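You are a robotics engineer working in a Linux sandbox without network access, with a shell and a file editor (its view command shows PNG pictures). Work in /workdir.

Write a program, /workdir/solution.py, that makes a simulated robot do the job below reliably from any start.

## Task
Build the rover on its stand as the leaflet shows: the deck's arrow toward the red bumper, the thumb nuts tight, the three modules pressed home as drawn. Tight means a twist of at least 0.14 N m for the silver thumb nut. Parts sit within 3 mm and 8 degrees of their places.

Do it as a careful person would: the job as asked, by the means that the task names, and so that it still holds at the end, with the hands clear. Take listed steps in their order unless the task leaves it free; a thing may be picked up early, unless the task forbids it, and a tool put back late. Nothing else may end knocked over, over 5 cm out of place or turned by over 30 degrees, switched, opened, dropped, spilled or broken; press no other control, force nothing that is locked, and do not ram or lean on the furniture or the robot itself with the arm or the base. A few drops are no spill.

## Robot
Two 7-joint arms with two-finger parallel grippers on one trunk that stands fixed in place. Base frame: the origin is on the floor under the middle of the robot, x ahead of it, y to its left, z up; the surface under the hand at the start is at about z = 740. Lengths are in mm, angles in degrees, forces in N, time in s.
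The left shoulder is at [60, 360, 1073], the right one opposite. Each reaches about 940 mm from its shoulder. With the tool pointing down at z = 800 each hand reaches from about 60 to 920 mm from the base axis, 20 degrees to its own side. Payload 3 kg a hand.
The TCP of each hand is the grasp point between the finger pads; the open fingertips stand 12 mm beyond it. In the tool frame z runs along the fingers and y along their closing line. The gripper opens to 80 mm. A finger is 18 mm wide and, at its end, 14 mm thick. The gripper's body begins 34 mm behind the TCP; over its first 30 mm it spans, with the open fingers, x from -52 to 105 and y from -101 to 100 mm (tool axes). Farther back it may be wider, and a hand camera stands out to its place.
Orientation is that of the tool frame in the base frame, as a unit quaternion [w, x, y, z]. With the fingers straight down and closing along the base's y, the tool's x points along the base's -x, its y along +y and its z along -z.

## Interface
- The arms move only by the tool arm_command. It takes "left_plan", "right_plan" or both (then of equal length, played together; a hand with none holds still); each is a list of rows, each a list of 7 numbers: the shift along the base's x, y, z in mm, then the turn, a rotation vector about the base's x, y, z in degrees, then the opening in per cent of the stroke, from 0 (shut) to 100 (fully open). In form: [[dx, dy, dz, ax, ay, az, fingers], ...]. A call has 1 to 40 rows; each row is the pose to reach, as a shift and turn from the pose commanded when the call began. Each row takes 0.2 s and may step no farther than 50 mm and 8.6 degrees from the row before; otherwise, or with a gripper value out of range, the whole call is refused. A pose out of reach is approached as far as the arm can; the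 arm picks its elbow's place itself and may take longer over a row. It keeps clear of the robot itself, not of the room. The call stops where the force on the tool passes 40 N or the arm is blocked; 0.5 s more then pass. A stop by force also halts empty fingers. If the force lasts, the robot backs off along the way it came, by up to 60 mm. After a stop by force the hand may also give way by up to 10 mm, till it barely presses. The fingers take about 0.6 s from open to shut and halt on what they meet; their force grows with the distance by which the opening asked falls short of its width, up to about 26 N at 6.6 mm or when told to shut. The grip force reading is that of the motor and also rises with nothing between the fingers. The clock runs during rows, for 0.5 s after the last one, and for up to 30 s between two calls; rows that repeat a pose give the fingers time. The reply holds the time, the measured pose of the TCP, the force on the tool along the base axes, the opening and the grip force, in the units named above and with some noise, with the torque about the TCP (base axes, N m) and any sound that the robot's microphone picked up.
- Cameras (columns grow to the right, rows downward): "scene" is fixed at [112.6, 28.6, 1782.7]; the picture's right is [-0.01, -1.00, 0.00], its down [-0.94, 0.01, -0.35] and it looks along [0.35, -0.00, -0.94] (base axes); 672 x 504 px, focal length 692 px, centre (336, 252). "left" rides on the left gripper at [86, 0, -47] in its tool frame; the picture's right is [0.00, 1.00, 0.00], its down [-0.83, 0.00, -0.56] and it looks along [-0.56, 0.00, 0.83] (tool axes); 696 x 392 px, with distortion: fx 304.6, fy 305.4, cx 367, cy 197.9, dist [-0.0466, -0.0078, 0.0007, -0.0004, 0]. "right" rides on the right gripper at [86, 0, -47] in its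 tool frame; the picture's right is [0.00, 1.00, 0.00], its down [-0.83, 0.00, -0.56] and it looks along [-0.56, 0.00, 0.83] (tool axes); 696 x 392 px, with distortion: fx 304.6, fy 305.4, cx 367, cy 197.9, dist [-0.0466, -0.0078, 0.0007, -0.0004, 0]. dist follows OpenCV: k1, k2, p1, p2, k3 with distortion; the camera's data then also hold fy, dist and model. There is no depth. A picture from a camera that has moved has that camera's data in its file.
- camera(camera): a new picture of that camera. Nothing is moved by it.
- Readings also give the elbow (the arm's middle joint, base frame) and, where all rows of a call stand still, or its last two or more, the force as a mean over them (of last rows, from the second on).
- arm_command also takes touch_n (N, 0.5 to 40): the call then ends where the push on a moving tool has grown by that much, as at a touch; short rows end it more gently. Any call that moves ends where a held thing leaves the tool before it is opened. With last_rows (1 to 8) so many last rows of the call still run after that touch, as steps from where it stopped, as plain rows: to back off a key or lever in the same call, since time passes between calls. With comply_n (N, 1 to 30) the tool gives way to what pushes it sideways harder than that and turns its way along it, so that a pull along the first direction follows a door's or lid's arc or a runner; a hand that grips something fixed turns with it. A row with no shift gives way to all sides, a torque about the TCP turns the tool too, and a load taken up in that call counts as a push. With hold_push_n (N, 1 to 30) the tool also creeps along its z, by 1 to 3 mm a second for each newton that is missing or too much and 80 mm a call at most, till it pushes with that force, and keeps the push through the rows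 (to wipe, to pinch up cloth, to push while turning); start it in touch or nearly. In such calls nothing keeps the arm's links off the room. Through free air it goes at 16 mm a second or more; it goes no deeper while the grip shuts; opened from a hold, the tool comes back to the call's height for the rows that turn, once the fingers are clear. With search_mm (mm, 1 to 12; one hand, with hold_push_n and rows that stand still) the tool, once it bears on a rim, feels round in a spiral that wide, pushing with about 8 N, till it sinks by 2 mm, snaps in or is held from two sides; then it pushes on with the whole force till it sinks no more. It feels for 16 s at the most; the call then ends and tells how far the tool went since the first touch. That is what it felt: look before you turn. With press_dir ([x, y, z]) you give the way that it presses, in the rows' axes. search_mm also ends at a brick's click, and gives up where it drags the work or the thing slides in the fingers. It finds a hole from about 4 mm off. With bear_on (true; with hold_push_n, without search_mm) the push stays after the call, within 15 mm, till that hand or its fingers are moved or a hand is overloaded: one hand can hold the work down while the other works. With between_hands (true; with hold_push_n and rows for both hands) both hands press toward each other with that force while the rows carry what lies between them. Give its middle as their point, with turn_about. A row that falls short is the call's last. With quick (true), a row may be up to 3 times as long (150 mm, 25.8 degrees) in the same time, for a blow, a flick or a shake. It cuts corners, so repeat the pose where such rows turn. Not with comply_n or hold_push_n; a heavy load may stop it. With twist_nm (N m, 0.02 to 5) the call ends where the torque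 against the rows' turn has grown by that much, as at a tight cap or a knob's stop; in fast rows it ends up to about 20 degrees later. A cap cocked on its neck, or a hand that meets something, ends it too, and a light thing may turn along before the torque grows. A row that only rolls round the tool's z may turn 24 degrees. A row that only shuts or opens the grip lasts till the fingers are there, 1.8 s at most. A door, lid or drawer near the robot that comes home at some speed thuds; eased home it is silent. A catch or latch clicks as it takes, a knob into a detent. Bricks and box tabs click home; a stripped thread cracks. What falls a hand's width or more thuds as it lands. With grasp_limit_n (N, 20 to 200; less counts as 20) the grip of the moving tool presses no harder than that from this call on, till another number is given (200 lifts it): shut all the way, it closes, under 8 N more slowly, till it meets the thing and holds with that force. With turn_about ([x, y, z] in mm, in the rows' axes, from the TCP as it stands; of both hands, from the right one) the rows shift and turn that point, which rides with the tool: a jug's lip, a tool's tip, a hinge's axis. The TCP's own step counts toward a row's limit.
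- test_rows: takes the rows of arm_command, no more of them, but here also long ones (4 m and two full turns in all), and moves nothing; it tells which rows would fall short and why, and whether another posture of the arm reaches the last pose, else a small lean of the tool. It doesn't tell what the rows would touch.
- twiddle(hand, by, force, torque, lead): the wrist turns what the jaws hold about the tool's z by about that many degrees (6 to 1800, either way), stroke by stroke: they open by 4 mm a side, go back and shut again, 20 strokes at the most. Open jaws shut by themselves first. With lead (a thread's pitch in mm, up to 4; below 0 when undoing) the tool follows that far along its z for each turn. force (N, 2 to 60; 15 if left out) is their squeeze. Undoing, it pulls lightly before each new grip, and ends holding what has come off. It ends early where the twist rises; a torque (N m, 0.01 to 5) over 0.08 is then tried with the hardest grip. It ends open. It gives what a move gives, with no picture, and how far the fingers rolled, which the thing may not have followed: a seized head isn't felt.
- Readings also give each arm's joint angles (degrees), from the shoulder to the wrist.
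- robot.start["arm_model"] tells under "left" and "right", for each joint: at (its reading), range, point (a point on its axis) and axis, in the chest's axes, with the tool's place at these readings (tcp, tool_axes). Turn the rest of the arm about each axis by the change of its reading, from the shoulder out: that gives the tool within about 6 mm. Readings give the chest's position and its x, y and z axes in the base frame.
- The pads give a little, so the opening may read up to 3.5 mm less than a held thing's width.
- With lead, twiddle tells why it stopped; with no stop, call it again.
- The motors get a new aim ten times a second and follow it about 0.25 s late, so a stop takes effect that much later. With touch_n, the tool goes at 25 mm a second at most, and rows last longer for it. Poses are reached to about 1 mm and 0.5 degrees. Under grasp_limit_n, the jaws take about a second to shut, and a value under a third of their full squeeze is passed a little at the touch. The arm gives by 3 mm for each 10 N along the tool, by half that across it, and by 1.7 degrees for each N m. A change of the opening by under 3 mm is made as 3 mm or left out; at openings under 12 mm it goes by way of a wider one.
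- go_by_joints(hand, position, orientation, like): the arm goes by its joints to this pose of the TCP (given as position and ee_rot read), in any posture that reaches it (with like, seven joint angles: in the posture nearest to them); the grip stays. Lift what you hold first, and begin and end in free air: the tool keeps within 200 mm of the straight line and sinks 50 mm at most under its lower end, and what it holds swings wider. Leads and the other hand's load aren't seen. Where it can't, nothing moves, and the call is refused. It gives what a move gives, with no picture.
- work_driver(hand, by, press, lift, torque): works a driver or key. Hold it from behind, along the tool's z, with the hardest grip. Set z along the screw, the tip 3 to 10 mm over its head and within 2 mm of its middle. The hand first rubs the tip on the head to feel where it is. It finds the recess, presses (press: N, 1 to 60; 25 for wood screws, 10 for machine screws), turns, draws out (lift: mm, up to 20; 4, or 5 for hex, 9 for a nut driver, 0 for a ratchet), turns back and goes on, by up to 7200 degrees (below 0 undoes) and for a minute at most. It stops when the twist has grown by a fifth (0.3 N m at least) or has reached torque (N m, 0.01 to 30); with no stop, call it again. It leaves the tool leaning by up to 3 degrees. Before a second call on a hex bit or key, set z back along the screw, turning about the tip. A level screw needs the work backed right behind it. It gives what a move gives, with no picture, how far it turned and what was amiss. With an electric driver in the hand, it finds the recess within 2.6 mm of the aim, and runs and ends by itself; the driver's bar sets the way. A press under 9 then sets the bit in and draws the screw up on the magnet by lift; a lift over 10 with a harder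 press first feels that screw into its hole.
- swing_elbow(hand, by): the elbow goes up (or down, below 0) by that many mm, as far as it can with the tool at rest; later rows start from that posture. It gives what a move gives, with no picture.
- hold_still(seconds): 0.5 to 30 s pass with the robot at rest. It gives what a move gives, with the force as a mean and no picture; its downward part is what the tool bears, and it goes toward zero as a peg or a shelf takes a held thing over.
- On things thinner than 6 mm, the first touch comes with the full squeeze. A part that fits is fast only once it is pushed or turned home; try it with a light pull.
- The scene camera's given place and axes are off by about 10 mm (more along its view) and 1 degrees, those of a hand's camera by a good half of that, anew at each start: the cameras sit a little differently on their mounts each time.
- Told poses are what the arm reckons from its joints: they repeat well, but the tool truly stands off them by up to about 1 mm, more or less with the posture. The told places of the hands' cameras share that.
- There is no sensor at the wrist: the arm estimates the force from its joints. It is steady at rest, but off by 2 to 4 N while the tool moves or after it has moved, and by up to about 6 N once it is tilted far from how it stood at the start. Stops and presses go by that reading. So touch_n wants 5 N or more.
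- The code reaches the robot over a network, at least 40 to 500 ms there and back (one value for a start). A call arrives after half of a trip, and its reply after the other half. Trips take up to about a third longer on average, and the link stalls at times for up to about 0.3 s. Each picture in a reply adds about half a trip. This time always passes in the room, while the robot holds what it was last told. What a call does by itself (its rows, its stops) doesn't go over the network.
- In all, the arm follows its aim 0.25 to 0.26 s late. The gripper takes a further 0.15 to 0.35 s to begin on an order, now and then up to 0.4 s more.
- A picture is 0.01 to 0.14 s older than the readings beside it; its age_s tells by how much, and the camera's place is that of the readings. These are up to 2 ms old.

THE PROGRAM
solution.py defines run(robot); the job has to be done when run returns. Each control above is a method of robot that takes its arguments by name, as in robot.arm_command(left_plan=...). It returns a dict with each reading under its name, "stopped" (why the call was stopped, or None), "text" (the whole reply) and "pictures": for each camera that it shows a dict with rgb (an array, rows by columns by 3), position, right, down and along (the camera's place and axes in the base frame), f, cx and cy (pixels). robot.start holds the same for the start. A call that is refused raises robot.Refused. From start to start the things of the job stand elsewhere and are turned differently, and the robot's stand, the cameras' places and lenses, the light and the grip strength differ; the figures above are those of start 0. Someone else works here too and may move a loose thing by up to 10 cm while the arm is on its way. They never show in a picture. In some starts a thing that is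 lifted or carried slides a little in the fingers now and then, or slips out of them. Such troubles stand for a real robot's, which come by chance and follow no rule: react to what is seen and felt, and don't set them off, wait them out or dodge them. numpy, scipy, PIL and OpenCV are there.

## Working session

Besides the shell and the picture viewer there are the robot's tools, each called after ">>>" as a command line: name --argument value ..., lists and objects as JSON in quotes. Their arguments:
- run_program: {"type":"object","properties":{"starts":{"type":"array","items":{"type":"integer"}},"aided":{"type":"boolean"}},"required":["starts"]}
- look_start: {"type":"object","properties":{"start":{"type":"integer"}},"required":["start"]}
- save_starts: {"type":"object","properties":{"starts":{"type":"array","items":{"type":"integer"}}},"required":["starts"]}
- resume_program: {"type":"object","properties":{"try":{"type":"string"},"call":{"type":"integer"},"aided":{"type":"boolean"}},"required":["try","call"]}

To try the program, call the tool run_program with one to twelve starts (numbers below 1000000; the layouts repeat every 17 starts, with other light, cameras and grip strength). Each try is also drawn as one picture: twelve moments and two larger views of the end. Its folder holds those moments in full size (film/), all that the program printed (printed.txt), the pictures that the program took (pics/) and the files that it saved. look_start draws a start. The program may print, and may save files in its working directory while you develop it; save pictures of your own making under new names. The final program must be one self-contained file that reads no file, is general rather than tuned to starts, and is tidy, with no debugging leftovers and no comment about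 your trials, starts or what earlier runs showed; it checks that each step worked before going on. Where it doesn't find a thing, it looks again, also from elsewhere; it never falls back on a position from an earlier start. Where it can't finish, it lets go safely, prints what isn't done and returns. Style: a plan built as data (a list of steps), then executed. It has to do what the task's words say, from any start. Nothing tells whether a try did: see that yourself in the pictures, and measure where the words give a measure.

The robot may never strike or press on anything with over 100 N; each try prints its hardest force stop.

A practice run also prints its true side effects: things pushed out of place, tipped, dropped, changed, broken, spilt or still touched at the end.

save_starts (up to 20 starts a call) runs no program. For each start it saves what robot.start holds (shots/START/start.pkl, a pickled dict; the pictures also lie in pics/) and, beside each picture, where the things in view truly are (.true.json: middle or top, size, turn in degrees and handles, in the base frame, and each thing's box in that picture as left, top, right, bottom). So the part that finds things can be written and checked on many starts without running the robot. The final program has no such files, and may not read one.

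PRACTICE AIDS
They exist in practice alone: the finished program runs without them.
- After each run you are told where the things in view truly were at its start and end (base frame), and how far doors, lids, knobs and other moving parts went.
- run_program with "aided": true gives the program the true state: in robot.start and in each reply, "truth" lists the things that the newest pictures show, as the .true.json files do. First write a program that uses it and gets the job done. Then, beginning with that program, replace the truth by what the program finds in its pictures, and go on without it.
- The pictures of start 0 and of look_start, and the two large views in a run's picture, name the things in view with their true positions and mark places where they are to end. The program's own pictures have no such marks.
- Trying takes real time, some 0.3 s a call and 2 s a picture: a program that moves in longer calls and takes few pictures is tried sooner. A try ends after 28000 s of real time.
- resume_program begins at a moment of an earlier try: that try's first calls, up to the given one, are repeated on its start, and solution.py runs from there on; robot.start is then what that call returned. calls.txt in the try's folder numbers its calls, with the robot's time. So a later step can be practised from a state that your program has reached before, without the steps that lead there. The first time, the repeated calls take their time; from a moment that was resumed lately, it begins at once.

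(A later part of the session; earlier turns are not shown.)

```bash
cd /workdir; cat dev/src/j_job.py
```

```text
# ---------------------------------------------------------------- the steps of the job

# Where a part belongs, how far above that it begins to go in, the heights at which it may be let go, how far
# it may stand proud till it is made fast, and whether it is a push fit.
Seat = namedtuple("Seat", "name kind pose entry drops proud plugged", defaults=[(0,), 0, False])
PROBES = [0 * X] + [far * turn(a * Z) @ X for far in (0.8, 1.6) for a in (0, 180, 90, 270, 45, 225, 135, 315)]
LEVEL = (10, 10, 0.01, 0.001, 0.001, 3)
OVER_CHASSIS = np.array([(-45, 0, 65), (45, 0, 65)])
TIPPING_PUSH, FIRM_PUSH, HARDEST_PUSH = 10, 19, 31
TIGHT, NUT_GRIP, WRIST_STROKE = 0.16, 32, 282


def goals_of(seat):
    return [(0.25 * k, moved(seat.pose, drop * Z)) for k, drop in enumerate(seat.drops)]


def tipping_way(seat):
    """The way that a hard push on a seat tips the rover; none where the seat is over the stand."""
    return np.sign(seat.pose[0, 3]) * X * (abs(seat.pose[0, 3]) > STAND_END)


def rolled(tool, start, end):
    """Tool poses, a row apart, that turn clockwise from one angle to another."""
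    count = max(1, int(np.ceil(abs(end - start) / 23.6)))
    return list(stepped(tool, np.outer(np.linspace(start, end, count + 1), np.r_[0 * Z, -Z])))


class Builder(Hands):
    """Each step either does its part of the job and sees that it is done, or raises a Setback and can be tried anew."""

    def find_kit(self):
        """Finds the mat from above, then calibrates the cameras and finds all that lies about from near by."""
        views, score = [], 0
        for ahead, aside in ((520, 220), (640, 260), (420, 300)):
            if score < 0.9:
                for arm in self.arms:
                    arm.frame = np.eye(4)
                    arm.swing(self.lookout(arm, ahead, aside)) or arm.slide(self.lookout(arm, ahead, aside))
                views += [arm.look() for arm in self.arms]
                frame, score = locate_kit(views)
        if score < 0.7:
            raise Setback("the kit isn't in sight")
        frame = frame @ fit(FIXTURES, np.eye(4), [view.placed(frame, np.eye(4)) for view in views],
                            (), LEVEL, (8, 5, 3))[0]
        self.scene = Scene([(LEAFLET, pose((0, 230, 139), turn(60 * X)))])
        for arm in self.arms:
            arm.frame = frame
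        self.working = self.arms[0]
        sweeps = [(arm, self.sweep(arm)) for arm in self.arms[::-1]]
        points = []
        for arm, views in sweeps:
            arm.correction, seen = calibrate(views)
            points.append(seen)
        for doubt, reaches in ((LEVEL, (28, 18, 11, 7)), ((10, 10, 10, 0.001, 0.001, 3), (4, 2, 1.5))):
            views = [view.placed(frame, arm.correction) for arm, views in sweeps for view in views]
            shift, share = fit(FIXTURES, np.eye(4), views, (), doubt, reaches)
            frame = frame @ shift
        if share < 0.4:
            raise Setback("the pictures don't agree on where the kit is")
        views = [view.placed(frame, arm.correction) for arm, views in sweeps for view in views]
        for arm in self.arms:
            arm.frame = frame
        self.scene = Scene(locate_leaflet(views, inward(frame, np.concatenate(points))) + locate_clutter(views))
        self.scene.things.append(Thing(KINDS["deck"],
                                       fit(DECK, pose(DECK_ON_RAILS), views, (), LEVEL, (12, 7, 4, 2))[0]))
        self.scene.update(views)

    def find_parts(self):
        """Looks for the parts that are missing: where they were, on the rover, and then all over the table."""
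        for look in (self.follow_leads, self.search_tops, self.search_table, self.follow_leads):
            if self.scene.missing():
                look()

    def follow_leads(self):
        for _ in range(4):
            if self.scene.missing() and self.scene.leads:
                spot, radius = self.scene.leads.pop(0)
                self.scene.update(self.look_round(spot, 3 + radius // 60, (130 + radius, 190 + radius)), spot, radius)

    def search_tops(self):
        """Looks whether a part that was lost has fallen onto the chassis or the deck."""
        for spots in (OVER_CHASSIS, DECK_ON_RAILS + np.outer((-40, 40), X)):
            if self.scene.missing() and self.scene.once_lost and self.scene.relief().at(spots).min() > 20:
                self.scene.explain_tops([view for spot in spots for view in self.look_round(spot, 3, (190, 240))])

    def search_table(self):
        turned = RANDOM.uniform(-30, 30)
        self.scene.update([view for arm in self.by_turn() for view in self.sweep(arm, turned)])

    def review(self, spot):
        """After a setback: frees the hand, looks at what lies round the spot, and finds what has gone missing."""
        if self.scene and self.scene.things:
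            self.recover()
            self.follow_board()
            if spot is not None:
                self.scene.update(self.look_round(spot, 3, (190, 240)), spot, 90)
            self.find_parts()

    def follow_board(self):
        """Looks whether the work board, which lies loose, has been shifted, and keeps the frame on it."""
        views = self.look_round(np.array([0, -70, PLATE_TOP]), 3, (250, 290))
        riders = [(CHASSIS, np.eye(4))] + self.scene.bodies()[1:]
        still = fit(BOARD, np.eye(4), views, riders, (0.3, 0.03), (2,))[1]
        guesses = pose(sorted(itertools.product(range(-60, 61, 20), range(-60, 61, 20), [0]), key=length))
        wide = (fit(FIXTURES, guess, views, (), LEVEL, (28, 18, 11))[0] for guess in guesses if still < 0.35)
        for guess in itertools.chain([np.eye(4)], wide):
            shift, share = fit(BOARD, guess, views, [(shape, guess @ at) for shape, at in riders], LEVEL, (12, 7, 4, 2))
            if share > max(still + 0.15, 0.55):
                for arm in self.arms:
                    arm.frame = arm.frame @ shift
                return self.scene.leave_behind(inverse(shift))

    def locate_seat(self, seat, views, others):
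        """Where a seat is by these pictures of the chassis or of the deck, which both have a little play."""
        shape, home = (DECK, DECK_SEAT.pose) if seat.pose[2, 3] > DECK_TOP else (CHASSIS, np.eye(4))
        others = [body for body in others if body[0] not in (shape, FIXTURES)]
        near = fit(shape, home, views, others, (0.5, 0.5, 0.4, 0.005, 0.005, 0.1), (5, 3, 2))
        far = fit(shape, home, views, others, (3, 3, 0.4, 0.005, 0.005, 0.3), (15, 10, 6, 3, 2))
        found, share = far if far[1] > near[1] + 0.05 else near
        return found @ inverse(home) @ seat.pose if share > 0.25 else seat.pose

    def make_room(self, seats):
        """Sets aside the parts that the growing rover would put out of reach."""
        for number, seat in enumerate(seats):
            built = [(earlier.kind.shape, earlier.pose) for earlier in seats[:number]]
            if not built or seats[number - 1].kind is seat.kind:
                continue
            for _ in range(2 * seat.kind.count + 2):
                if not any(self.move_away(thing) or self.free_up(thing) for thing in self.hemmed_in(seat, built)):
                    break

    def hemmed_in(self, seat, built):
        """The parts for a seat that lie near the chassis and will be hard to fetch once these bodies are there."""
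        for thing in self.scene.loose(seat.kind):
            if np.all(abs(thing.spot[:2] - 25 * Y[:2]) < (215, 150)) and thing.stopovers < 2:
                later = self.scene.relief(thing).plus(built)
                if not best_transfer(thing.kind, thing.pose, goals_of(seat), later, self.arms, 2.5):
                    yield thing

    def move_away(self, thing):
        """Takes a part to a free place from which it can be fetched later; tells whether there was a way."""
        number = [seat.kind for seat in SEATS].index(thing.kind)
        relief = self.scene.relief(thing)
        later = relief.plus([(seat.kind.shape, seat.pose) for seat in SEATS[:number]] + [thing.body])
        transfer = best_stopover(thing.kind, thing.pose, goals_of(SEATS[number]), relief, self.by_turn(), later)
        if transfer:
            self.shift(thing, transfer)
        return bool(transfer)

    def free_up(self, thing):
        """Makes room round a part, and tells whether there was a way.

        It sets a loose neighbour aside, or drags the part out, or takes a neighbour off the open chassis again.
        """
        neighbours = self.scene.neighbours(thing)
        if any(self.move_away(other) for other in neighbours if not other.seat):
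            return True
        if self.drag(thing):
            self.review(thing.spot)
            return True
        return not self.scene.seated(DECK_SEAT) and any(self.move_away(other) for other in neighbours if other.seat)

    def shift(self, thing, transfer):
        self.take(thing, transfer)
        thing.seat, thing.stopovers = None, thing.stopovers + 1
        self.set_down(transfer.arm, transfer.put)

    def fetch(self, seat):
        """Takes the handiest part for a seat, setting it down in between where one grasp won't do."""
        goals = goals_of(seat)
        for _ in range(5):
            options = []
            urgent = [thing for thing in self.scene.obstacles(seat) if thing.kind is seat.kind]
            for thing in sorted(self.scene.loose(seat.kind),
                                key=lambda thing: (thing not in urgent, length(thing.spot))):
                direct = best_transfer(seat.kind, thing.pose, goals, self.scene.relief(thing), self.by_turn())
                options.append((direct.cost if direct else np.inf, thing, direct))
                if options[-1][0] < 2.2:
                    break
            for cost, thing, direct in sorted(options, key=lambda option: (option[1] not in urgent, option[0])):
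                relief, detour = self.scene.relief(thing), None
                if cost > 3 + 2 * thing.stopovers:
                    detour = best_stopover(seat.kind, thing.pose, goals, relief, self.by_turn(), relief)
                if detour and detour.cost / 2 + 1 < cost:
                    self.shift(thing, detour)
                    break
                if direct:
                    self.take(thing, direct)
                    return direct
            else:
                if not any(self.free_up(thing) for _, thing, _ in options):
                    break
        raise Setback(f"no {seat.kind.name} lies where a hand can take it", options[0][1].spot if options else None)

    def line_up(self, arm, seat):
        """Brings the load over its seat, by pictures that show both; gives the tool's pose for the part at home."""
        for _ in range(4):
            view = self.study_load(arm)
            load = view.tool @ arm.held
            home = self.locate_seat(seat, [view], self.scene.bodies(arm.load) + [(seat.kind.shape, load)])
            tool = likest(seat.kind, load, at_height(home, seat.pose[2, 3])) @ inverse(arm.held)
            hover = moved(tool, (seat.entry + 12) * Z)
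            mm, degrees = apart(view.tool, hover)
            if mm < 3 and degrees < 4:
                return tool
            lowest = moved(tool[None], (max(seat.drops) + 2) * Z)
            if np.isinf(arm.strain(lowest) + crowding(self.scene.relief(arm.load), lowest, view.opening)):
                break
            arm.slide(hover, 8)
        raise Setback(f"the {seat.kind.name} sits badly in the fingers")

    def push(self, arm, lowest, rim=np.inf, on_rim=HARDEST_PUSH, tipping=0 * X):
        """Pushes down, a little more each time, till something snaps in; above the height of a rim, less hard.

        Given the way that the push would tip the rover, the hand braces against that.
        """
        lean = 0.2 * unit((inward(arm.frame, arm.linkage.points[0]) - arm.tool[:3, 3]) * (1, 1, 0))
        in_line = arm.tool[:3, 3]
        for _ in range(28):
            at, force, home = arm.tool[:3, 3], arm.reading("wrist_force")[2], arm.snapped
            if at[2] < lowest or force > (on_rim if at[2] > rim else HARDEST_PUSH):
                break
            if force < TIPPING_PUSH:
                in_line = at
            brace = -tipping * np.clip((at - in_line) @ tipping - 0.1, 0, 1.5)
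            if not arm.play([moved(arm.aim, 1.3 * (lean - Z) + brace)]) or home:
                break

    def ease(self, arm):
        """Takes the load off the hand where it is."""
        arm.slide(pose(arm.tool[:3, 3], arm.aim[:3, :3]), 3)

    def lower_in(self, arm, seat, drop):
        """Feels for the way into a loose seat, in ever wider rings, and lowers the load till it is a drop from home."""
        for number, probe in enumerate(PROBES):
            if number % 3 == 0:
                tool = self.line_up(arm, seat)
            arm.settle(moved(tool, turn_onto(X, tool[:3, 0] * (1, 1, 0)) @ probe + (seat.entry + 2) * Z))
            arm.sink(tool[2, 3] + drop + 0.2)
            if arm.tool[2, 3] - tool[2, 3] < max(drop + 3, seat.entry - 8):
                return
            arm.slide(moved(tool, (seat.entry + (12 if number % 3 == 2 else 2)) * Z), 4)
        raise Setback(f"the {seat.kind.name} didn't go into its place", seat.pose[:3, 3])

    def plug_in(self, arm, seat):
        """Pushes a module into its socket, trying a little to the sides where it stays on the rim."""
        for number, probe in enumerate(PROBES[:9]):
            tool = self.line_up(arm, seat)
            rim = tool[2, 3] + seat.entry - 1.4
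            arm.settle(moved(tool, 1.5 * turn_onto(X, tool[:3, 0] * (1, 1, 0)) @ probe + (seat.entry + 2) * Z))
            self.push(arm, tool[2, 3] - 3, rim, FIRM_PUSH + number, tipping_way(seat))
            if arm.snapped or arm.tool[2, 3] < rim:
                return
            arm.slide(moved(tool, (seat.entry + 12) * Z), 4)
        raise Setback(f"the {seat.kind.name} didn't go into its socket", seat.pose[:3, 3])

    def place(self, seat):
        """Fetches a part, puts it in its seat and looks whether it is there."""
        for thing in self.scene.loose(seat.kind):
            if sits_in(seat, thing.pose, seat.pose) and not self.scene.seated(seat):
                thing.seat = seat
        if self.scene.seated(seat):
            return
        for _ in range(4):
            others = [thing for thing in self.scene.obstacles(seat) if thing.kind is not seat.kind]
            if not any(self.move_away(thing) or self.free_up(thing) for thing in others):
                break
        transfer = self.fetch(seat)
        arm, thing = transfer.arm, transfer.arm.load
        drop = (transfer.put.tool @ transfer.held)[2, 3] - seat.pose[2, 3]
        self.travel(arm, moved(transfer.put.tool, (seat.entry + 12 - drop) * Z))
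        arm.snapped = False
        if seat.plugged:
            self.plug_in(arm, seat)
        else:
            self.lower_in(arm, seat, drop)
        self.ease(arm)
        self.let_go(arm, transfer.put.opening)
        thing.pose, thing.seat, thing.fast = likest(seat.kind, thing.pose, seat.pose), seat, arm.snapped
        if not thing.fast:
            self.approve(seat, [arm.look()])

    def seen_in(self, seat, views, finished=False):
        """Whether these pictures show a part in its seat; if so, they also tell how proud it stands."""
        thing, kind = self.scene.seated(seat), seat.kind
        home = self.locate_seat(seat, views, self.scene.bodies())
        findings = [confirm(kind, moved(home, high * Z), views, self.scene.bodies(thing), (1.5, 3))
                    for high in np.arange(0, seat.proud + 1, 2.5)]
        best = max(filter(None, findings), key=merit, default=None)
        if not (best and plausible(best) and sits_in(seat, best.pose, home, finished)):
            return False
        proud = np.clip(best.pose[2, 3] - home[2, 3], 0, seat.proud)
        thing.pose = likest(kind, thing.pose, at_height(home, seat.pose[2, 3] + proud))
        return True

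    def approve(self, seat, views):
        """Sees that a part that isn't fast yet is in its seat, taking more pictures where these leave a doubt."""
        thing = self.scene.seated(seat)
        if not self.seen_in(seat, views):
            views = self.look_round(thing.spot, 3, NEAR, thing)
            if not self.seen_in(seat, views):
                thing.seat = None
                self.refind(thing, views)
                raise Setback(f"the {seat.name} doesn't sit in its place")

    def look_over(self):
        return [view for spot in OVER_CHASSIS for view in self.look_round(spot, 2, (210, 250))]

    def inspect(self, seats):
        """Looks these seats over from all sides, and mends what is amiss."""
        views = self.look_over()
        for seat in filter(self.scene.seated, seats):
            self.approve(seat, views)
        for seat in seats:
            self.place(seat)

    def seen_home(self, seat):
        thing = self.scene.seated(seat)
        return self.seen_in(seat, self.look_round(thing.spot, 3, NEAR, thing), finished=True)

    def sign_off(self, seats):
        """Looks the finished rover over."""
        views = self.look_over()
        for seat in seats:
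            if not (self.seen_in(seat, views, finished=True) or self.seen_home(seat)):
                raise Setback(f"the {seat.name} isn't seen in its place")

    def over_nut(self, seat, opening):
        """Sets open jaws round a nut, the wrist wound back for a long stroke; gives the arm and the tool's pose."""
        tools = pose(seat.pose[:3, 3] + (FINGERTIP + 2) * Z, np.array([tool_axes(yaw) for yaw in range(0, 360, 6)]))
        options = []
        for arm in self.by_turn():
            joints, way = arm.linkage.solve(arm.frame @ tools)[0][:, 6], arm.linkage.axes[6] @ arm.linkage.tool[:3, 2]
            wound_back = abs(joints - (arm.linkage.low[6] + 20 if way > 0 else arm.linkage.high[6] - 20))
            options.append((np.median(arm.strain(tools)) + 0.3 * len(options), arm, tools[wound_back.argmin()]))
        _, arm, tool = min(options, key=lambda option: option[0])
        self.travel(arm, moved(tool, 35 * Z))
        arm.set_jaws(opening)
        view, nut = arm.look(), self.scene.seated(seat)
        seen, share = fit(NUT, nut.pose, [view], self.scene.bodies(nut), (1, 1, 0.1, 0.1, 0.1, 0.1), (8, 5, 3, 2))
        tool = moved(tool, np.clip(seen[:3, 3] - nut.pose[:3, 3], -1.5, 1.5) * (0.6, 0.6, 0) * (share > 0.5))
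        if not arm.settle(tool, 0.5, touch_n=14):
            raise Setback("the fingers met something beside the thumb nut", nut.spot)
        return arm, tool

    def stroke(self, arm, tool, start, end, opening):
        """Turns a nut from one angle to another and opens the jaws.

        Gives the tool's pose, better centred, and the twist that the nut bore: by how much the wrist's reading fell
        as the jaws opened, for the reading's error stays the same while the arm stands still.
        """
        arm.play(rolled(tool, start, start))
        if not -2.5 < arm.grip(NUT_GRIP) - 2 * NUT.high[0] < 1.5:
            arm.set_jaws(opening)
            raise Setback("the jaws missed the thumb nut")
        gripped = [arm.tool]
        turned = arm.play(rolled(moved(tool, -1.5 * Z), start, end))
        gripped.append(arm.tool)
        twist = arm.reading("wrist_torque")[2]
        arm.set_jaws(opening)
        if not turned:
            raise Setback("the wrist was stopped while turning the thumb nut")
        for held in gripped:
            tool = moved(tool, 0.6 * held[:3, 1] * (1, 1, 0) * np.clip(-inward(held, tool[:3, 3])[1], -1, 1))
        return tool, twist - arm.reading("wrist_torque")[2]

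    def tighten(self, seat):
        """Runs a nut down in long strokes till the pads slip on it, then measures in short ones that it is tight."""
        self.place(seat)
        nut, opening = self.scene.seated(seat), 2 * NUT.high[0] + 6
        for strokes in (9, 2, 4):
            arm, tool = self.over_nut(seat, opening)
            for _ in range(strokes):
                tool, _ = self.stroke(arm, tool, 0, WRIST_STROKE, opening)
                arm.play(rolled(moved(tool, 2 * Z), WRIST_STROKE, 0))
            twists = []
            while len(twists) < 12 and not nut.fast:
                tool, twist = self.stroke(arm, tool, 7 * len(twists), 7 * len(twists) + 8, opening)
                twists.append(twist)
                nut.fast = np.sum(np.array(twists) >= TIGHT) > 1
            self.let_go(arm, opening)
            if nut.fast:
                nut.pose = at_height(nut.pose, seat.pose[2, 3])
                return
            self.approve(seat, [arm.look()])
        raise Setback(f"the {seat.name} doesn't come tight")

    def point_at(self, arm, spot, gap, lean=0):
        """Brings the shut fingertips over what stands at a spot; gives the tool's pose at which they would touch it."""
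        tool = pose(spot, tool_axes(90 - 90 * arm.outside, -lean)) @ pose((-9 * np.sign(lean), 0, -FINGERTIP))
        tool = moved(tool, -headroom(self.scene.relief().wider[2], finger_points(tool[None], 0))[0] * Z)
        self.travel(arm, moved(tool, 38 * Z), 0)
        if not arm.settle(moved(tool, gap * Z), 0.5):
            raise Setback(f"the {arm.side} hand was stopped over the rover", spot)
        return tool

    @contextmanager
    def holding_down(self, arm, spot):
        """Keeps one hand's fingertips on the rover while the other hand works."""
        self.point_at(arm, spot, gap=3, lean=25)
        arm.slide(moved(arm.aim, -4 * Z), 2)
        self.working = None
        try:
            yield
        finally:
            self.withdraw()
            self.working = arm
            self.let_go(arm, 0)

    def press(self, seat):
        """Presses a module that hasn't snapped in yet home with the fingertips, while the far end is held down."""
        self.place(seat)
        thing, tipping = self.scene.seated(seat), tipping_way(seat)[0]
        if thing.fast:
            return
        helper, arm = self.arms if tipping >= 0 else self.arms[::-1]
        with self.holding_down(helper, seat.pose[:3, 3] * (-1, 1, 1)) if tipping else nullcontext():
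            arm.snapped = False
            touching = self.point_at(arm, thing.pose[:3, 3], gap=seat.entry)
            self.push(arm, touching[2, 3] - seat.proud - 4)
            firm = arm.reading("wrist_force")[2] > HARDEST_PUSH
            proud = (thing.pose - seat.pose + arm.tool - touching)[2, 3]
            self.ease(arm)
            self.let_go(arm, 0)
        if arm.snapped or firm and proud < 3 and self.seen_home(seat):
            thing.pose, thing.fast = seat.pose, True
        elif firm and proud > seat.entry - 1.4:
            thing.pose, thing.seat = moved(seat.pose, (seat.entry + 1) * Z), None
            raise Setback(f"the {seat.name} stands on the rim of its socket")
        else:
            self.approve(seat, [self.working.look()])
            raise Setback(f"the {seat.name} hasn't gone home")


def sits_in(seat, where, home, finished=False):
    """Whether a part is in its seat; till it is made fast it may stand proud, and a push fit may be cocked too."""
    off = difference(home, likest(seat.kind, home, where))
    proud, cocked = (0, False) if finished else (seat.proud, seat.plugged)
    return length(off[:2]) < 2.4 + 1.6 * cocked and -2.4 < off[2] < proud + 2.4 and length(off[3:]) < 6 + 9 * cocked


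def actions_for(seat):
    return [Builder.place] + [Builder.press] * seat.plugged + [Builder.tighten] * (seat.kind is KINDS["thumb nut"])


# ---------------------------------------------------------------- the plan

PLACES = ["rear left", "front left", "rear right", "front right"]
DRIVE_SEATS = [Seat(f"{place} wheel drive", KINDS["wheel drive"], pose((x, y, 52.7), turn(180 * Z * (y < 0))), 6.2)
               for place, (x, y) in zip(PLACES, POCKETS)]
BATTERY_SEAT = Seat("battery", KINDS["battery"], pose(51.5 * Z), 6.2)
SPACER_SEATS = [Seat(f"{place} spacer", KINDS["spacer"], pose((x, y, 54)), 39, drops=(1, 7, 14, 22))
                for place, (x, y) in zip(PLACES, STUDS)]
DECK_SEAT = Seat("deck", KINDS["deck"], pose(DECK_TOP * Z), 15)
NUT_SEATS = [Seat(f"{place} thumb nut", KINDS["thumb nut"], pose((x, y, 75)), 12, drops=(4,), proud=5)
             for place, (x, y) in zip(PLACES, STUDS)]
MODULE_SEATS = [Seat(name, KINDS[name], pose(at), 7, proud=5, plugged=True) for name, at
                in (("controller", (80, 0, 80.4)), ("motor driver", (-78, 0, 81)), ("range sensor", (-1.8, 0, 120)))]
UNDER_DECK, ON_TOP = DRIVE_SEATS + [BATTERY_SEAT] + SPACER_SEATS, [DECK_SEAT] + NUT_SEATS + MODULE_SEATS
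SEATS = UNDER_DECK + ON_TOP

Step = namedtuple("Step", "name action arguments tries needed", defaults=[(), 10, True])


def steps_for(seats):
    return [Step(f"{action.__name__} the {seat.name}", action, [seat])
            for seat in seats for action in actions_for(seat)]


PLAN = [
    Step("find the kit", Builder.find_kit, tries=3),
    Step("find the parts", Builder.find_parts, tries=2, needed=False),
    Step("make room round the chassis", Builder.make_room, [SEATS], tries=6, needed=False),
    *steps_for(UNDER_DECK),
    Step("check the parts under the deck", Builder.inspect, [UNDER_DECK]),
    *steps_for(ON_TOP),
    Step("check the rover", Builder.sign_off, [ON_TOP], tries=2),
]


def attempt(builder, step):
    """Carries a step out, anew after each setback; tells whether it worked."""
    spot = None
    for number in range(step.tries):
        try:
            if number:
                builder.review(spot)
            step.action(builder, *step.arguments)
            return True
        except (Setback, ValueError, builder.refused) as trouble:
            spot = getattr(trouble, "spot", None)
            print(f"{step.name}: {trouble}")
    return False


def run(robot):
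    builder = Builder(robot)
    for number, step in enumerate(PLAN):
        if not attempt(builder, step) and step.needed:
            print("Not done:", ", ".join(step.name for step in PLAN[number:]))
            break
    else:
        print("The rover is built.")
    builder.withdraw()
```

```bash
cd /workdir; cat dev/src/h_scene.py dev/src/i_hands.py
```

```text
# ---------------------------------------------------------------- what lies where

class Thing:
    """One part: where and how well it was last seen, how often it was set aside, its seat, and if it is fast there."""

    def __init__(self, kind, where, sure=1.0):
        self.kind, self.pose, self.sure = kind, where, sure
        self.stopovers, self.seat, self.fast = 0, None, False

    @property
    def body(self):
        return self.kind.shape, self.pose

    @property
    def spot(self):
        return outward(self.pose, self.kind.shape.middle)

    def lies_on(self, other):
        plumb_line = self.spot - np.outer(range(0, 30, 2), Z)
        return other is not self and other.kind.shape.distance(inward(other.pose, plumb_line)).min() < 0


class Scene:
    """The fixed bodies on the table, the parts that have been found, and leads: where to look for the others."""

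    def __init__(self, surroundings=()):
        self.things, self.leads, self.once_lost, self.shunned = [], [], [], []
        self.surround(surroundings)

    def surround(self, surroundings):
        self.fixed, self.reliefs = [(FIXTURES, np.eye(4)), (RAILS, np.eye(4)), *surroundings], {}
        self.ground = Relief(BARE_BENCH.layers, self.shunned).plus(self.fixed)

    def leave_behind(self, shift):
        """Shifts all that isn't on the work board, as the frame goes along with the board."""
        self.surround([(shape, shift @ where) for shape, where in self.fixed[2:]])
        for thing in self.things:
            if BARE_BENCH.at(thing.spot) < 1:
                thing.pose = shift @ thing.pose

    def bodies(self, but=None):
        return self.fixed + [thing.body for thing in self.things if thing is not but]

    def relief(self, but=None):
        bodies = self.bodies(but)[len(self.fixed):]
        key = np.array([where for _, where in bodies]).tobytes()
        if key not in self.reliefs:
            self.reliefs = dict([*self.reliefs.items(), (key, self.ground.plus(bodies))][-2:])
        return self.reliefs[key]

    def loose(self, kind):
        return [thing for thing in self.things if thing.kind is kind and thing.seat is None]

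    def seated(self, seat):
        return next((thing for thing in self.things if thing.seat is seat), None)

    def missing(self):
        return [kind for kind in KINDS.values() if sum(thing.kind is kind for thing in self.things) < kind.count]

    def neighbours(self, thing):
        """The parts next to one, the nearest first, that haven't been set aside often."""
        gaps = {other: other.kind.shape.distance(inward(other.pose, outward(thing.pose, thing.kind.skin))).min()
                for other in self.things if other is not thing and other.stopovers < 3}
        return [other for other in sorted(gaps, key=gaps.get) if gaps[other] < 35]

    def obstacles(self, seat):
        """The loose parts that lie on the rover, on a part for a seat, or where that part is to be."""
        return [thing for thing in self.things if thing.seat is None and (
            np.all(abs(thing.spot - (0, 0, PLATE_TOP + 100)) < (125, 60, 100))
            or any(map(thing.lies_on, self.loose(seat.kind)))
            or seat.kind.shape.distance(inward(seat.pose, outward(thing.pose, thing.kind.skin))).min() < 3)]

    def lose(self, thing):
        self.things.remove(thing)
        self.once_lost.append(thing)
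        self.leads.insert(0, (thing.spot, 130))

    def regain(self, views):
        """Takes back the missing parts that these pictures show, however faintly, where they were lost."""
        for thing in self.once_lost:
            if thing.kind in self.missing() and thing not in self.things and self.distance(thing.spot) > 9:
                finding = confirm(thing.kind, thing.pose, views, self.bodies())
                if finding and plausible(finding):
                    thing.pose, thing.sure = finding.pose, merit(finding)
                    self.things.append(thing)

    def distance(self, spot):
        """How far a spot is from the nearest known part."""
        return min([thing.kind.shape.distance(inward(thing.pose, [spot]))[0] for thing in self.things], default=np.inf)

    def explain(self, spots, views, any_kind=False):
        """Looks for parts at spots; where a kind then has one too many, its least sure goes. Gives the spots left."""
        for spot in list(spots):
            if self.missing() and self.distance(spot) > 9:
                kinds = [kind for kind in KINDS.values() if kind in self.missing() or any_kind and self.loose(kind)]
                finding = identify(spot, kinds, views, self.bodies(), self.relief())
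                if finding:
                    surplus = finding.kind not in self.missing()
                    self.things.append(Thing(finding.kind, finding.pose, merit(finding)))
                    if surplus:
                        weakest = min(self.loose(finding.kind), key=lambda thing: thing.sure)
                        self.things.remove(weakest)
                        spots = [weakest.spot] + spots
        return [spot for spot in spots if self.distance(spot) > 9]

    def explain_tops(self, views):
        """Looks for the missing parts on top of the chassis and the deck."""
        for spot in perched_spots(views, self.bodies())[:8]:
            finding = self.missing() and identify(spot, self.missing(), views, self.bodies(), self.relief())
            if finding:
                thing = Thing(finding.kind, finding.pose, merit(finding))
                if length(thing.spot - spot) < thing.kind.shape.radius + 5 and thing.spot[2] > spot[2] - 20:
                    self.things.append(thing)

    def update(self, views, centre=0 * X, radius=1000):
        """Checks the loose parts round a place against new pictures, and looks there for those that are missing."""
        for thing in [thing for thing in self.things if thing.seat is None and length(thing.spot - centre) < radius]:
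            finding = confirm(thing.kind, thing.pose, views, self.bodies(thing))
            if finding and credible(finding):
                thing.pose, thing.sure = finding.pose, merit(finding)
            elif finding:
                self.things.remove(thing)
                self.leads.append((thing.spot, 40))
        spots = self.explain(odd_spots(views, self.bodies(), centre, radius)[:50], views)
        spots = self.explain(self.explain(spots[:5], views, any_kind=True), views)
        self.regain(views)
        self.leads = [(spot, 40) for spot in spots[:3]] + self.leads if self.missing() else []


# ---------------------------------------------------------------- moving, looking, taking and leaving

# Where each hand looks on its own side of the table: x, y, and the camera's yaw and lean.
SURVEY = [(150, -60, -70, 5), (380, -30, -60, 10), (360, -140, 0, 28), (200, -140, 0, 12), (50, -140, 0, 28),
          (20, 0, 80, -12), (180, -130, 90, 10), (330, 20, 100, 10), (370, 90, 160, 28), (210, 90, 180, 16),
          (50, 100, 180, 28), (230, -60, 170, 48)]
NEAR = (150, 190, 240)
# The most that the wrist reads under the weight of a part, the reading's error included.
HEAVIEST_PART = 7


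def hand_points(arm, tools):
    """Points on the hand and its load, for each tool pose."""
    points = [carried(tools, PALM_SHELL), finger_points(tools, arm.reading("opening"))]
    return np.concatenate(points + ([carried(tools @ arm.held, arm.load.kind.skin)] if arm.load else []), 1)


class Hands:
    """The two arms at the table, of which one works at a time."""

    def __init__(self, robot):
        self.arms, self.scene, self.working = [Arm(robot, "left"), Arm(robot, "right")], None, None
        self.refused = robot.Refused

    def rest_pose(self, arm):
        return inverse(arm.frame) @ pose((400, 400 * arm.outside, 1200), tool_axes(0))

    def lookout(self, arm, ahead=520, aside=220):
        return inverse(arm.frame) @ pose((ahead, aside * arm.outside, 1120), tool_axes(0, 18))

    def by_turn(self):
        """The arms, the one at work first."""
        return sorted(self.arms, key=lambda arm: arm is not self.working)

    def nearer_arm(self, spot):
        return max(self.arms, key=lambda arm: arm.outside * outward(arm.frame, spot)[1] + 160 * (arm is self.working))

    def retire(self):
        if self.working:
            self.travel(self.working, self.rest_pose(self.working))
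        self.working = None

    def travel(self, arm, goal, opening=None):
        """Takes the hand up, across and down to a pose, as low as is clear of everything; the jaws are set aloft."""
        if arm is not self.working:
            self.retire()
            self.working = arm
        relief, shares = self.scene.relief(arm.load).wider[15], np.linspace(0, 1, 30)[:, None]
        near = abs(arm.posture(goal) - arm.reading("joint angles")).max() < 12
        for rise in range(0, 260, 12):
            level = min(arm.aim[2, 3], goal[2, 3]) + rise
            first, last = (moved(end, max(level - end[2, 3], 0) * Z) for end in (arm.aim, goal))
            if near:
                way = stepped(first, shares * difference(first, last))
            else:
                joints = arm.reading("joint angles") + (arm.posture(first) - arm.posture(arm.aim) + 180) % 360 - 180
                way = inverse(arm.frame) @ arm.linkage.forward(joints + shares * (arm.posture(last) - joints))[0]
            if headroom(relief, hand_points(arm, way)).min() > (6 if near else 24):
                break
        free = apart(arm.aim, first)[0] < 1 or arm.slide(first, 25 if arm.load else 35)
        free = free and (arm.slide(last, 20) if near else arm.cross(last))
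        if free and opening is not None:
            arm.set_jaws(opening)
        if not (free and (apart(last, goal)[0] < 1 or arm.slide(goal, 14))):
            raise arm.stoppage()

    def observe(self, arm, spot, eyes=(), then=None, fars=NEAR, but=None):
        """A picture of a spot from where nothing hides it, and from another side than the given eyes."""
        tools = np.array([arm.viewpoint(spot, far, tool_axes(yaw, lean))
                          for far in fars for yaw in range(0, 360, 15) for lean in (-16, 0, 14, 28)])
        relief, sights = self.scene.relief(but), arm.eyes(tools) - spot
        costs = arm.strain(tools) + length(sights) / 60 + 3 * ramp(angle(sights, Z), 32, 60)
        costs += 20 * ramp(headroom(relief.wider[15], hand_points(arm, tools)), 25, 10)
        for shift in 8 * directions(6) * (1, 1, 0):
            costs += 0.6 * (clearance(relief, spot + shift + np.linspace(0.08, 0.9, 40)[:, None] * sights[:, None]) < 0)
        for eye in eyes:
            costs += 3 * ramp(angle(sights, eye - spot), 50, 10)
        postures = arm.linkage.solve(arm.frame @ tools)[0]
        costs += abs(postures - (arm.reading("joint angles") if then is None else arm.posture(then))).max(1) / 150
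        if np.isinf(costs.min()):
            raise Setback(f"the {arm.side} hand can't get a look at the place")
        self.travel(arm, tools[costs.argmin()])
        return arm.look()

    def look_round(self, spot, count, fars, but=None):
        arm, views = self.nearer_arm(spot), []
        arm.set_jaws(STROKE)
        for _ in range(count):
            views.append(self.observe(arm, spot, [view.eye for view in views], fars=fars, but=but))
        return views

    def sweep(self, arm, turned=0):
        """Pictures of one hand's side of the table."""
        views = []
        for x, y, yaw, lean in SURVEY:
            spot, leans = np.array([-arm.outside * x, y, 15]), lean + np.array([0, -8, 8, -16, 16, -28, 28])
            tools = np.array([arm.viewpoint(spot, 230, tool_axes(90 - arm.outside * yaw + turned + more, tilt))
                              for more in (0, 25, -25) for tilt in leans])
            clear = headroom(self.scene.relief().wider[15], hand_points(arm, tools)) > 25
            for tool in tools[clear & (arm.strain(tools) < 1.5)][:1]:
                self.travel(arm, tool)
                arm.set_jaws(STROKE)
                views.append(arm.look())
        return views

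    def refind(self, thing, views):
        """Corrects a part's pose from new pictures; one that isn't there any more is struck off."""
        kind, others, relief = thing.kind, self.scene.bodies(thing), self.scene.relief(thing)
        finding = confirm(kind, thing.pose, views, others)
        if not (finding and credible(finding) and finding.share > 0.62):
            finding = identify(thing.spot, [kind], views, others, relief) or finding
        lenient = kind.round or thing in self.scene.once_lost
        if not (finding and (credible(finding) or lenient and plausible(finding))):
            self.scene.lose(thing)
            raise Setback(f"the {kind.name} isn't where it was")
        thing.pose = likest(kind, thing.pose, at_rest(finding, views, others, relief).pose)

    def take(self, thing, transfer):
        """Looks at a part from two sides, grasps it as planned and lifts it."""
        arm, kind, planned, (_, tool, opening) = transfer.arm, thing.kind, thing.pose, transfer.pick
        ready = backed_off(tool, 50)
        views = [self.observe(arm, thing.spot, [arm.eyes(ready)], ready, but=thing)]
        arm.set_jaws(opening)
        self.travel(arm, ready)
        self.refind(thing, views + [arm.look()])
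        shifts = np.array(list(itertools.product((0, -1, 1, -2, 2), (0, -0.8, 0.8), (0, -0.7, -1.4, -2.1))))
        tools = thing.pose @ inverse(planned) @ tool @ pose(shifts)
        relief = self.scene.relief(thing)
        costs = crowding(relief, tools, opening) + pinching(relief, tools, transfer.width) + 0.6 * length(shifts)
        mm, degrees = apart(planned, thing.pose)
        if mm > 8 or degrees > 12 or np.isinf(costs.min()):
            raise Setback(f"the {kind.name} lies otherwise than it seemed")
        tool = tools[costs.argmin()]
        self.scene.shunned.append(tool)
        if not (arm.settle(backed_off(tool, 20), 0.7) and arm.settle(tool, 0.5, touch_n=14)):
            raise Setback(f"the fingers met something beside the {kind.name}", thing.spot)
        arm.load = thing
        width = arm.grip()
        arm.held = moved(transfer.held, inward(arm.tool, tools[0, :3, 3]) * (1, 0, 1))
        if not -3.6 < width - transfer.width < 1.5:
            self.let_go(arm, opening)
            raise Setback(f"the jaws missed the {kind.name}", thing.spot)
        self.lift(arm, way_out(kind, thing.pose, tool, width, relief), opening)
        self.scene.shunned.pop()

    def lift(self, arm, shift, opening):
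        """Draws the load out and up, and weighs it on the way: where more than the part comes along, it is put back."""
        thing, start, out = arm.load, arm.aim, moved(arm.aim, shift)
        for poses in (moved(start, np.array([0.3 * shift, 0.6 * shift, shift, shift + 5 * Z])),
                      moved(out, np.outer((12, 20), Z))):
            if not arm.play(poses):
                raise Setback(f"the {thing.kind.name} didn't come up", thing.spot)
            if arm.reading("wrist_force")[2] < -HEAVIEST_PART:
                arm.slide(out, 3)
                arm.slide(start, 3)
                self.let_go(arm, opening)
                raise Setback(f"something came up with the {thing.kind.name}", thing.spot)

    def let_go(self, arm, opening):
        """Opens the jaws and draws them back."""
        if arm.load:
            arm.load.pose, arm.load = arm.tool @ arm.held, None
        arm.set_jaws(opening)
        arm.play([backed_off(arm.aim, back) for back in (3, 8, 16, 27, 40, 50)])

    def study_load(self, arm):
        """Takes a picture and corrects from it how the load sits in the fingers."""
        view, kind = arm.look(), arm.load.kind
        if view.opening < 4:
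            raise Setback(f"the {kind.name} has slipped out")
        others = [(shape, inverse(view.tool) @ where) for shape, where in self.scene.bodies(arm.load)]
        view.placed(view.told_tool, arm.correction)
        arm.held = fit_held(kind, arm.held, view, others)
        return view.placed(arm.frame, arm.correction)

    def set_down(self, arm, put):
        """Stands the load on the bench, with the tool about as planned."""
        self.travel(arm, moved(put.tool, 22 * Z))
        self.study_load(arm)
        thing, relief = arm.load, self.scene.relief(arm.load)
        down = min(headroom(relief, outward(arm.aim @ arm.held, thing.kind.skin)) + 0.6,
                   headroom(relief, finger_points(arm.aim[None], put.opening))[0] - 0.5)
        arm.slide(moved(arm.aim, -down * Z), 5, touch_n=12)
        self.let_go(arm, put.opening)
        thing.pose = toppled(thing.kind, thing.pose, relief)

    def set_aside(self, arm):
        """Leaves the load, as it is held now, at a free place or else where it came from."""
        kind, relief = arm.load.kind, self.scene.relief(arm.load)
        stops = [(number, stop) for number, rest in enumerate(kind.steady_rests)
                 for stop in stops_for(kind, rest, arm.tool[:3, 3], relief, 40)]
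        dislikes, stops = map(np.array, zip(*stops, (8, arm.load.pose)))
        tools = moved(stops @ inverse(arm.held), np.array([0, 2, 5, 9, 16])[:, None, None] * Z)
        costs = slant(-tools[..., 2, 2]) + np.arange(5)[:, None] ** 1.5 + dislikes
        reach, = best_reaches(relief, [arm], tools.reshape(1, -1, 4, 4), arm.reading("opening")[None],
                              costs.reshape(1, -1))
        if np.isinf(reach.cost[0]):
            raise Setback(f"there is no place to set the {kind.name} down")
        self.set_down(arm, Reach(*(column[0] for column in reach)))

    def drag(self, thing):
        """Drags a part that no hand can grasp into the open, under the fingertips; tells whether there was a way."""
        way = best_drag(thing.kind, thing.pose, self.scene.relief(thing), self.by_turn())
        if way:
            _, arm, tool, opening, shift = way
            self.travel(arm, backed_off(tool, 50), opening)
            self.scene.shunned.append(tool)
            if arm.settle(moved(tool, 3.5 * Z), 0.7, touch_n=10):
                arm.sink(tool[2, 3] - 2, 1.2)
                arm.slide(moved(arm.aim, shift), 4, touch_n=14)
                thing.pose = moved(thing.pose, shift)
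            arm.slide(moved(arm.tool, 4 * Z), 4)
            self.let_go(arm, opening)
        return bool(way)

    def recover(self):
        """After a setback: brings the working hand into free air, with nothing in it."""
        arm = self.working
        if not arm:
            return
        arm.pause(1.5)
        if arm.load and arm.reading("opening") < 4:
            arm.load.pose = lowered(arm.load.kind, arm.tool @ arm.held, self.scene.relief(arm.load))
            self.scene.lose(arm.load)
            arm.load = None
        if arm.load and apart(arm.tool @ arm.held, arm.load.pose)[0] < 5:
            self.let_go(arm, arm.reading("opening") + 6)
        if headroom(self.scene.relief(arm.load).wider[15], hand_points(arm, arm.tool[None]))[0] < 20:
            arm.slide(moved(arm.tool, 45 * Z) if arm.load else backed_off(arm.tool, 35), 8)
        if arm.load:
            self.study_load(arm)
            self.set_aside(arm)

    def withdraw(self):
        """Leaves whatever is held on the bench, and takes the hands away."""
        for _ in range(3):
            try:
                self.recover()
                return self.retire()
            except (Setback, self.refused) as trouble:
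                print(f"take the hands away: {trouble}")
```

```bash
cd /workdir/dev; cat t_foot3.py; ls; ls ../runs/034_start514 | head -30
```

```text
from lib import *
from multiprocessing import Pool
R='34/514'; B=restore(R,228); K=KINDS['spacer']; L0=B.scene.fixed[2][1]; rest=B.scene.fixed[3:]
def one(a):
    dy,x,drives=a
    L=moved(L0,dy*Y); B.scene.surround([(LEAFLET,L)]+rest)
    c=outward(L,(x,-156.6,6.1)); w=pose(c,turn(-3.6*Z)@turn(90*Y)); rel=B.scene.relief()
    if drives: rel=rel.plus([(s.kind.shape,s.pose) for s in DRIVE_SEATS])
    t=best_transfer(K,w,[(0,moved(w,100*Z))],rel,B.arms,HOPELESS+5); d=None if t else best_drag(K,w,rel,B.arms)
    return a,c.round(),ftr(t) and ftr(t)[:32],d and (round(d.cost),d.shift.round())
with Pool(2) as P:
    for r in P.imap(one,[(dy,x,dr) for dr in (0,1) for dy in (0,24,43) for x in (-170,-85,0,45,150)]): print(*r,flush=True)
F
L
build.sh
cache
cal0.py
cal_l.pkl
cal_r.pkl
dry.py
e1.py
e2.py
e3.py
ed.py
fitdev.py
geo.py
heldstat.py
lib.py
liftstat.py
lint.py
m1.py
m2.py
m3.py
pushes.py
pushplot.py
replay.py
sheet.py
show.py
slidstat.py
sm.sh
solution_018dev.py
src
src_014
src_015
src_018
src_024
src_026
src_028
src_031
src_032
t1.py
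t2.py
t3.py
t4.py
t_343.py
t_514.py
t_acc.py
t_board.py
t_box.py
t_cal.py
t_con.py
t_fin.py
t_find.py
t_flip.py
t_flip2.py
t_foot.py
t_foot2.py
t_foot3.py
t_graze.py
t_graze2.py
t_hold.py
t_kit.py
t_leaf.py
t_lev.py
t_lev2.py
t_list.py
t_near.py
t_off.py
t_ortho.py
t_out.py
t_over.py
t_perch.py
t_perch2.py
t_perch3.py
t_perch4.py
t_piv.py
t_plan.py
t_scene.py
t_see.py
t_slid.py
t_sonar.py
t_sonar2.py
t_sonar3.py
t_spots.py
t_tmp.py
t_way.py
t_wedge.py
t_why.py
tilts.py
tr.py
truth.pkl
vw.py
x_base.py
x_drag.py
x_drop.py
x_drop2.py
x_fresh.py
x_lift.py
x_nut.py
x_nut2.py
x_nut3.py
x_over.py
x_press.py
x_short.py
x_survey.py
z_dev.py
calls.txt
ck228.pkl
ck81.pkl
film
film.png
log.txt
pics
printed.txt
solution.py
truth.pkl
views
```

```bash
cd /workdir/dev; cat lib.py | head -80; sed -n 1,212p src/f_arm.py | grep -n "def \|^class" ; grep -n "class Relief" -A70 src/*.py | cut -d- -f3- | head -110
```

```text
import glob,pickle,time,sys,os
os.environ['OMP_NUM_THREADS']=os.environ['OPENBLAS_NUM_THREADS']='1'
for _f in sorted(glob.glob('/workdir/dev/src/*.py')): exec(compile(open(_f).read(),_f,'exec'))
np.set_printoptions(precision=2,suppress=True,linewidth=170)
def survey_file(s): return glob.glob(f'/workdir/runs/00[78]_start{s or 17}/survey.pkl')[0]
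def save(name,ims,cols,sc=1):
    ims=[cv2.resize(np.clip(i,0,255).astype(np.uint8),None,fx=sc,fy=sc,interpolation=cv2.INTER_CUBIC if sc>1 else cv2.INTER_AREA) for i in ims]
    ims=[i if i.ndim==3 else np.dstack([i]*3) for i in ims]
    h=max(i.shape[0] for i in ims); w=max(i.shape[1] for i in ims)
    W=np.zeros((h*((len(ims)+cols-1)//cols),w*cols,3),np.uint8)
    for k,i in enumerate(ims): W[h*(k//cols):h*(k//cols)+i.shape[0],w*(k%cols):w*(k%cols)+i.shape[1]]=i
    cv2.imwrite('/workdir/v/'+name+'.jpg',W[...,::-1],[1,92])
TRUTH=pickle.load(open('/workdir/dev/truth.pkl','rb'))
NAMES={'wheel drive':'wheel drive','rover battery':'battery','motor driver':'motor driver','rover controller':'controller','range sensor':'range sensor','silver thumb nut':'thumb nut','deck spacer':'spacer','rover deck':'deck'}
def true_kit(s): return pose(np.array([x['centre'] for x in TRUTH[s%17] if x['name']=='rover deck'][0])+(-20,255,-41),turn(-90*Z))
def load(s):
    d=pickle.load(open(survey_file(s),'rb')); c=pickle.load(open(f'/workdir/dev/cache/cal{s}.pkl','rb')); K=pose(c['K'][:3,3],turn(turn_vector(c['K'][:3,:3])*Z))
    return [View(e['pic'],inverse(tool_pose(e['read'],e['hand']))@camera_pose(e['pic']),80).placed(K,c['C'][e['hand']]) for e in d['log']],K,inward(K,c['pts'])
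def crop(v,spot,half,bodies=(),size=360,others=()):
    """aimed crop with outlines of bodies"""
    spot=np.array(spot,float); far=length(spot-v.eye); ax=v.pose[:3,:3]@turn_onto(Z,inward(v.pose,spot)); f=size/2*far/half
    st=(np.arange(size)-(size-1)/2)/f; rays=np.dstack([*np.meshgrid(st,st),np.ones((size,size))])@ax.T
    im=np.clip(sample(v.balanced,v.project(v.eye+far*rays),cv2.INTER_CUBIC),0,255); im=(255*(im/255)**.8).astype(np.uint8)
    for sh,P in bodies:
        k=outline(sh,P,v.eye,[b for b in list(bodies)+list(others) if b[1] is not P])[0]; c=(outward(P,sh.edges[0][k])-v.eye)@ax
        for q in c[:,:2]/c[:,2:]*f+(size-1)/2:
            if abs(q).max()<5000: cv2.circle(im,tuple(np.rint(q*8).astype(int).tolist()),6,(255,0,255),-1,cv2.LINE_AA,3)
    return im
def load4():
    K=true_kit(0); out=[]
    for h,H in (('l','left'),('r','right')):
        x=pickle.load(open(f'/workdir/dev/cal_{h}.pkl','rb'))['x']
        for f in sorted(glob.glob(f'/workdir/runs/004_start0/{h}[0-9]*.pkl')):
            d=pickle.load(open(f,'rb')); r=[v for k,v in d.items() if isinstance(v,dict) and H+'_position' in v][0]
            out.append(View(d['pic'],inverse(tool_pose(r,H))@camera_pose(d['pic']),80).placed(K,nudge(x)))
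    return out,K
def rundir(r): return glob.glob(f'/workdir/runs/*{r.split("/")[0]}_start{r.split("/")[1]}')[0]
def getview(r,n):
    d=pickle.load(open(f'{rundir(r)}/views/{n}.pkl','rb')); v=View.__new__(View); v.__dict__.update(d['view']); v.rgb=cv2.imdecode(d['png'],1); v.d=d
    v.things=[(t[0],v.tool@d['held'] if d['load'] is not None and k==d['load'] else t[1]) for k,t in enumerate(d['things'])]
    return v
def viewnums(r): return sorted(int(os.path.basename(f)[:-4]) for f in glob.glob(rundir(r)+'/views/*.pkl'))
class Refused(Exception): pass
class FakeRobot:
    start={}; Refused=Refused
def restore(r,n):
    d=pickle.load(open(f'{rundir(r)}/ck{n}.pkl','rb')); b=Builder.__new__(Builder); b.arms=[]
    for x in d['arms']:
        a=Arm.__new__(Arm); a.linkage=Linkage.__new__(Linkage); a.linkage.__dict__.update(x.pop('link')); a.barred=[]; a.__dict__.update(x,load=None); b.arms.append(a)
    b.working=next((a for a in b.arms if a.side==d['working']),None)
    b.scene=Scene([(Shape([Solid(*x) for x in s],st),p) for s,st,p in d['fixed']])
    for n,p,seat,so,*fast in d['things']:
        t=Thing(KINDS[n],p); t.fast=any(fast); t.stopovers=so; t.seat=next((s for s in SEATS if s.name==seat),None); b.scene.things.append(t)
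    return b
def fmt(p): return f"({p[0,3]:.1f},{p[1,3]:.1f},{p[2,3]:.1f} t{angle(p[:3,2],Z):.0f})"
def ftr(tr): return tr and f"{tr.arm.side} c{tr.cost:.1f} w{tr.width:.0f} op{tr.pick.opening:.0f}/{tr.put.opening:.0f} {angle(tr.pick.tool[:3,2],-Z):.0f}/{angle(tr.put.tool[:3,2],-Z):.0f} -> {fmt(tr.put.tool@tr.held)}"
5:class Linkage:
8:    def __init__(self, start, side):
16:    def forward(self, joints):
29:    def solve(self, tools):
52:def tool_pose(readings, side):
57:def tool_axes(yaw, lean=0):
62:def backed_off(tools, far):
66:class Setback(Exception):
69:    def __init__(self, message, spot=None):
74:class Arm:
77:    def __init__(self, robot, side):
85:    def reading(self, name):
89:    def tool(self):
93:    def aim(self):
96:    def strain(self, tools):
111:    def play(self, poses, jaws=None, **guards):
128:    def slide(self, goal, step=35, **guards):
135:    def set_jaws(self, opening):
140:    def grip(self, limit=200):
144:    def heard(self, sound):
147:    def posture(self, goal):
151:    def swing(self, goal, like=None):
166:    def stoppage(self):
170:    def cross(self, goal):
181:    def settle(self, goal, within=0.3, **guards):
191:    def sink(self, lowest, lag=2.6):
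198:    def eyes(self, tools):
201:    def viewpoint(self, spot, far, axes):
206:    def pause(self, seconds):
209:    def look(self):
src/e_find.py:220:class Relief:
    """The workplace in cells of a millimetre, and the tool poses that have come to grief in it.

    Its layers hold the top of each cell, and the floor and the negative ceiling of the space under an overhang.
    """

    ORIGIN, SIZE = np.array([-600, -250]), (1300, 620)

    def __init__(self, layers=None, shunned=()):
        self.layers = layers or [np.full(self.SIZE[::-1], -200, np.float32)] * 3
        self.shunned = shunned

    def at(self, points, layer=0):
        return nearest(self.layers[layer], points[..., :2] - self.ORIGIN)

    @cached_property
    def wider(self):
        """The relief with everything in it widened, by each of several margins."""
        reliefs, layers, reached = {}, self.layers, 0
        for margin in (1, 2, 4, 6, 10, 15):
            layers, reached = [grow(layer, margin - reached) for layer in layers[:3 if margin < 6 else 1]], margin
            reliefs[margin] = Relief(layers)
        return reliefs

    def plus(self, bodies):
        tops, floors, ceilings = (layer.copy() for layer in self.layers)
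        for shape, where in bodies:
            corners = outward(where, list(itertools.product(*zip(shape.low, shape.high))))[:, :2] - self.ORIGIN
            (left, near), (right, far) = np.clip([corners.min(0), corners.max(0) + 2], 0, self.SIZE).astype(int)
            rows, cols = (grid.ravel() for grid in np.mgrid[near:far, left:right])
            for k in range(0, len(rows), 20000):
                cells, hits = (rows[k:k + 20000], cols[k:k + 20000]), []
                for eye in np.r_[corners.mean(0) + self.ORIGIN, 0] + np.outer((1e6, -1e6), Z):
                    rays = unit(np.c_[np.transpose(cells[::-1]) + self.ORIGIN, 0 * cells[0]] - eye)
                    hits.append(eye[2] + rays[:, 2] * cast([(shape, where)], eye, rays)[0])
                top, bottom = hits
                aloft = bottom > floors[cells] + 12
                tops[cells] = np.maximum(tops[cells], top)
                floors[cells] = np.maximum(floors[cells], np.where(aloft & (top > MAT_TOP + 1), -np.inf, top))
                ceilings[cells] = np.maximum(ceilings[cells], np.where(top > floors[cells] + 1, 3 - bottom, -np.inf))
        return Relief([tops, floors, ceilings], self.shunned)


BARE_BENCH = Relief().plus([(BENCH, np.eye(4))])


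def plainest(grid, odd):
    """The points of a grid at which the oddness has a peak, the highest first."""
    peaks = (odd == ndimage.maximum_filter(odd, (7, 7, 9))) & (odd > 0.4)
    return list(grid[peaks][np.argsort(-odd[peaks])])


def odd_spots(views, bodies, centre, radius):
    """Places, the plainest first, where the pictures agree on something that the known bodies don't explain."""
    low, high = TABLE.centre - TABLE.half + (30, 3, 0), TABLE.centre + TABLE.half - (40, 230, 0)
    low, high = np.maximum(low, centre - radius), np.minimum(high, centre + radius)
    if (high - low)[:2].min() < 10:
        return []
    grid = np.stack(np.meshgrid(np.arange(low[0], high[0], 4), np.arange(low[1], high[1], 4), (5, 13, 22, 32)), -1)
    ground = BARE_BENCH.plus(bodies).at(grid)
    grid[..., 2] += np.where(ndimage.minimum_filter(ground, (7, 7, 1)) > 20,
                             np.minimum(ground, 80), BARE_BENCH.at(grid))
    votes, weights = 0, 0.3
    for view in views:
        uv = view.project(grid)
        weight = (view.shows(uv) * (1 - nearest(view.cover(bodies, 5), uv))
                  * np.minimum(250 / length(grid - view.eye), 1.1) ** 4)
        votes, weights = votes + weight * nearest(view.busy, uv / 2), weights + weight
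    odd = ndimage.gaussian_filter(votes / weights, (1.2, 1.2, 0))
    return plainest(grid, odd + 0.5 * ndimage.gaussian_filter(odd, (3, 3, 0)))
```

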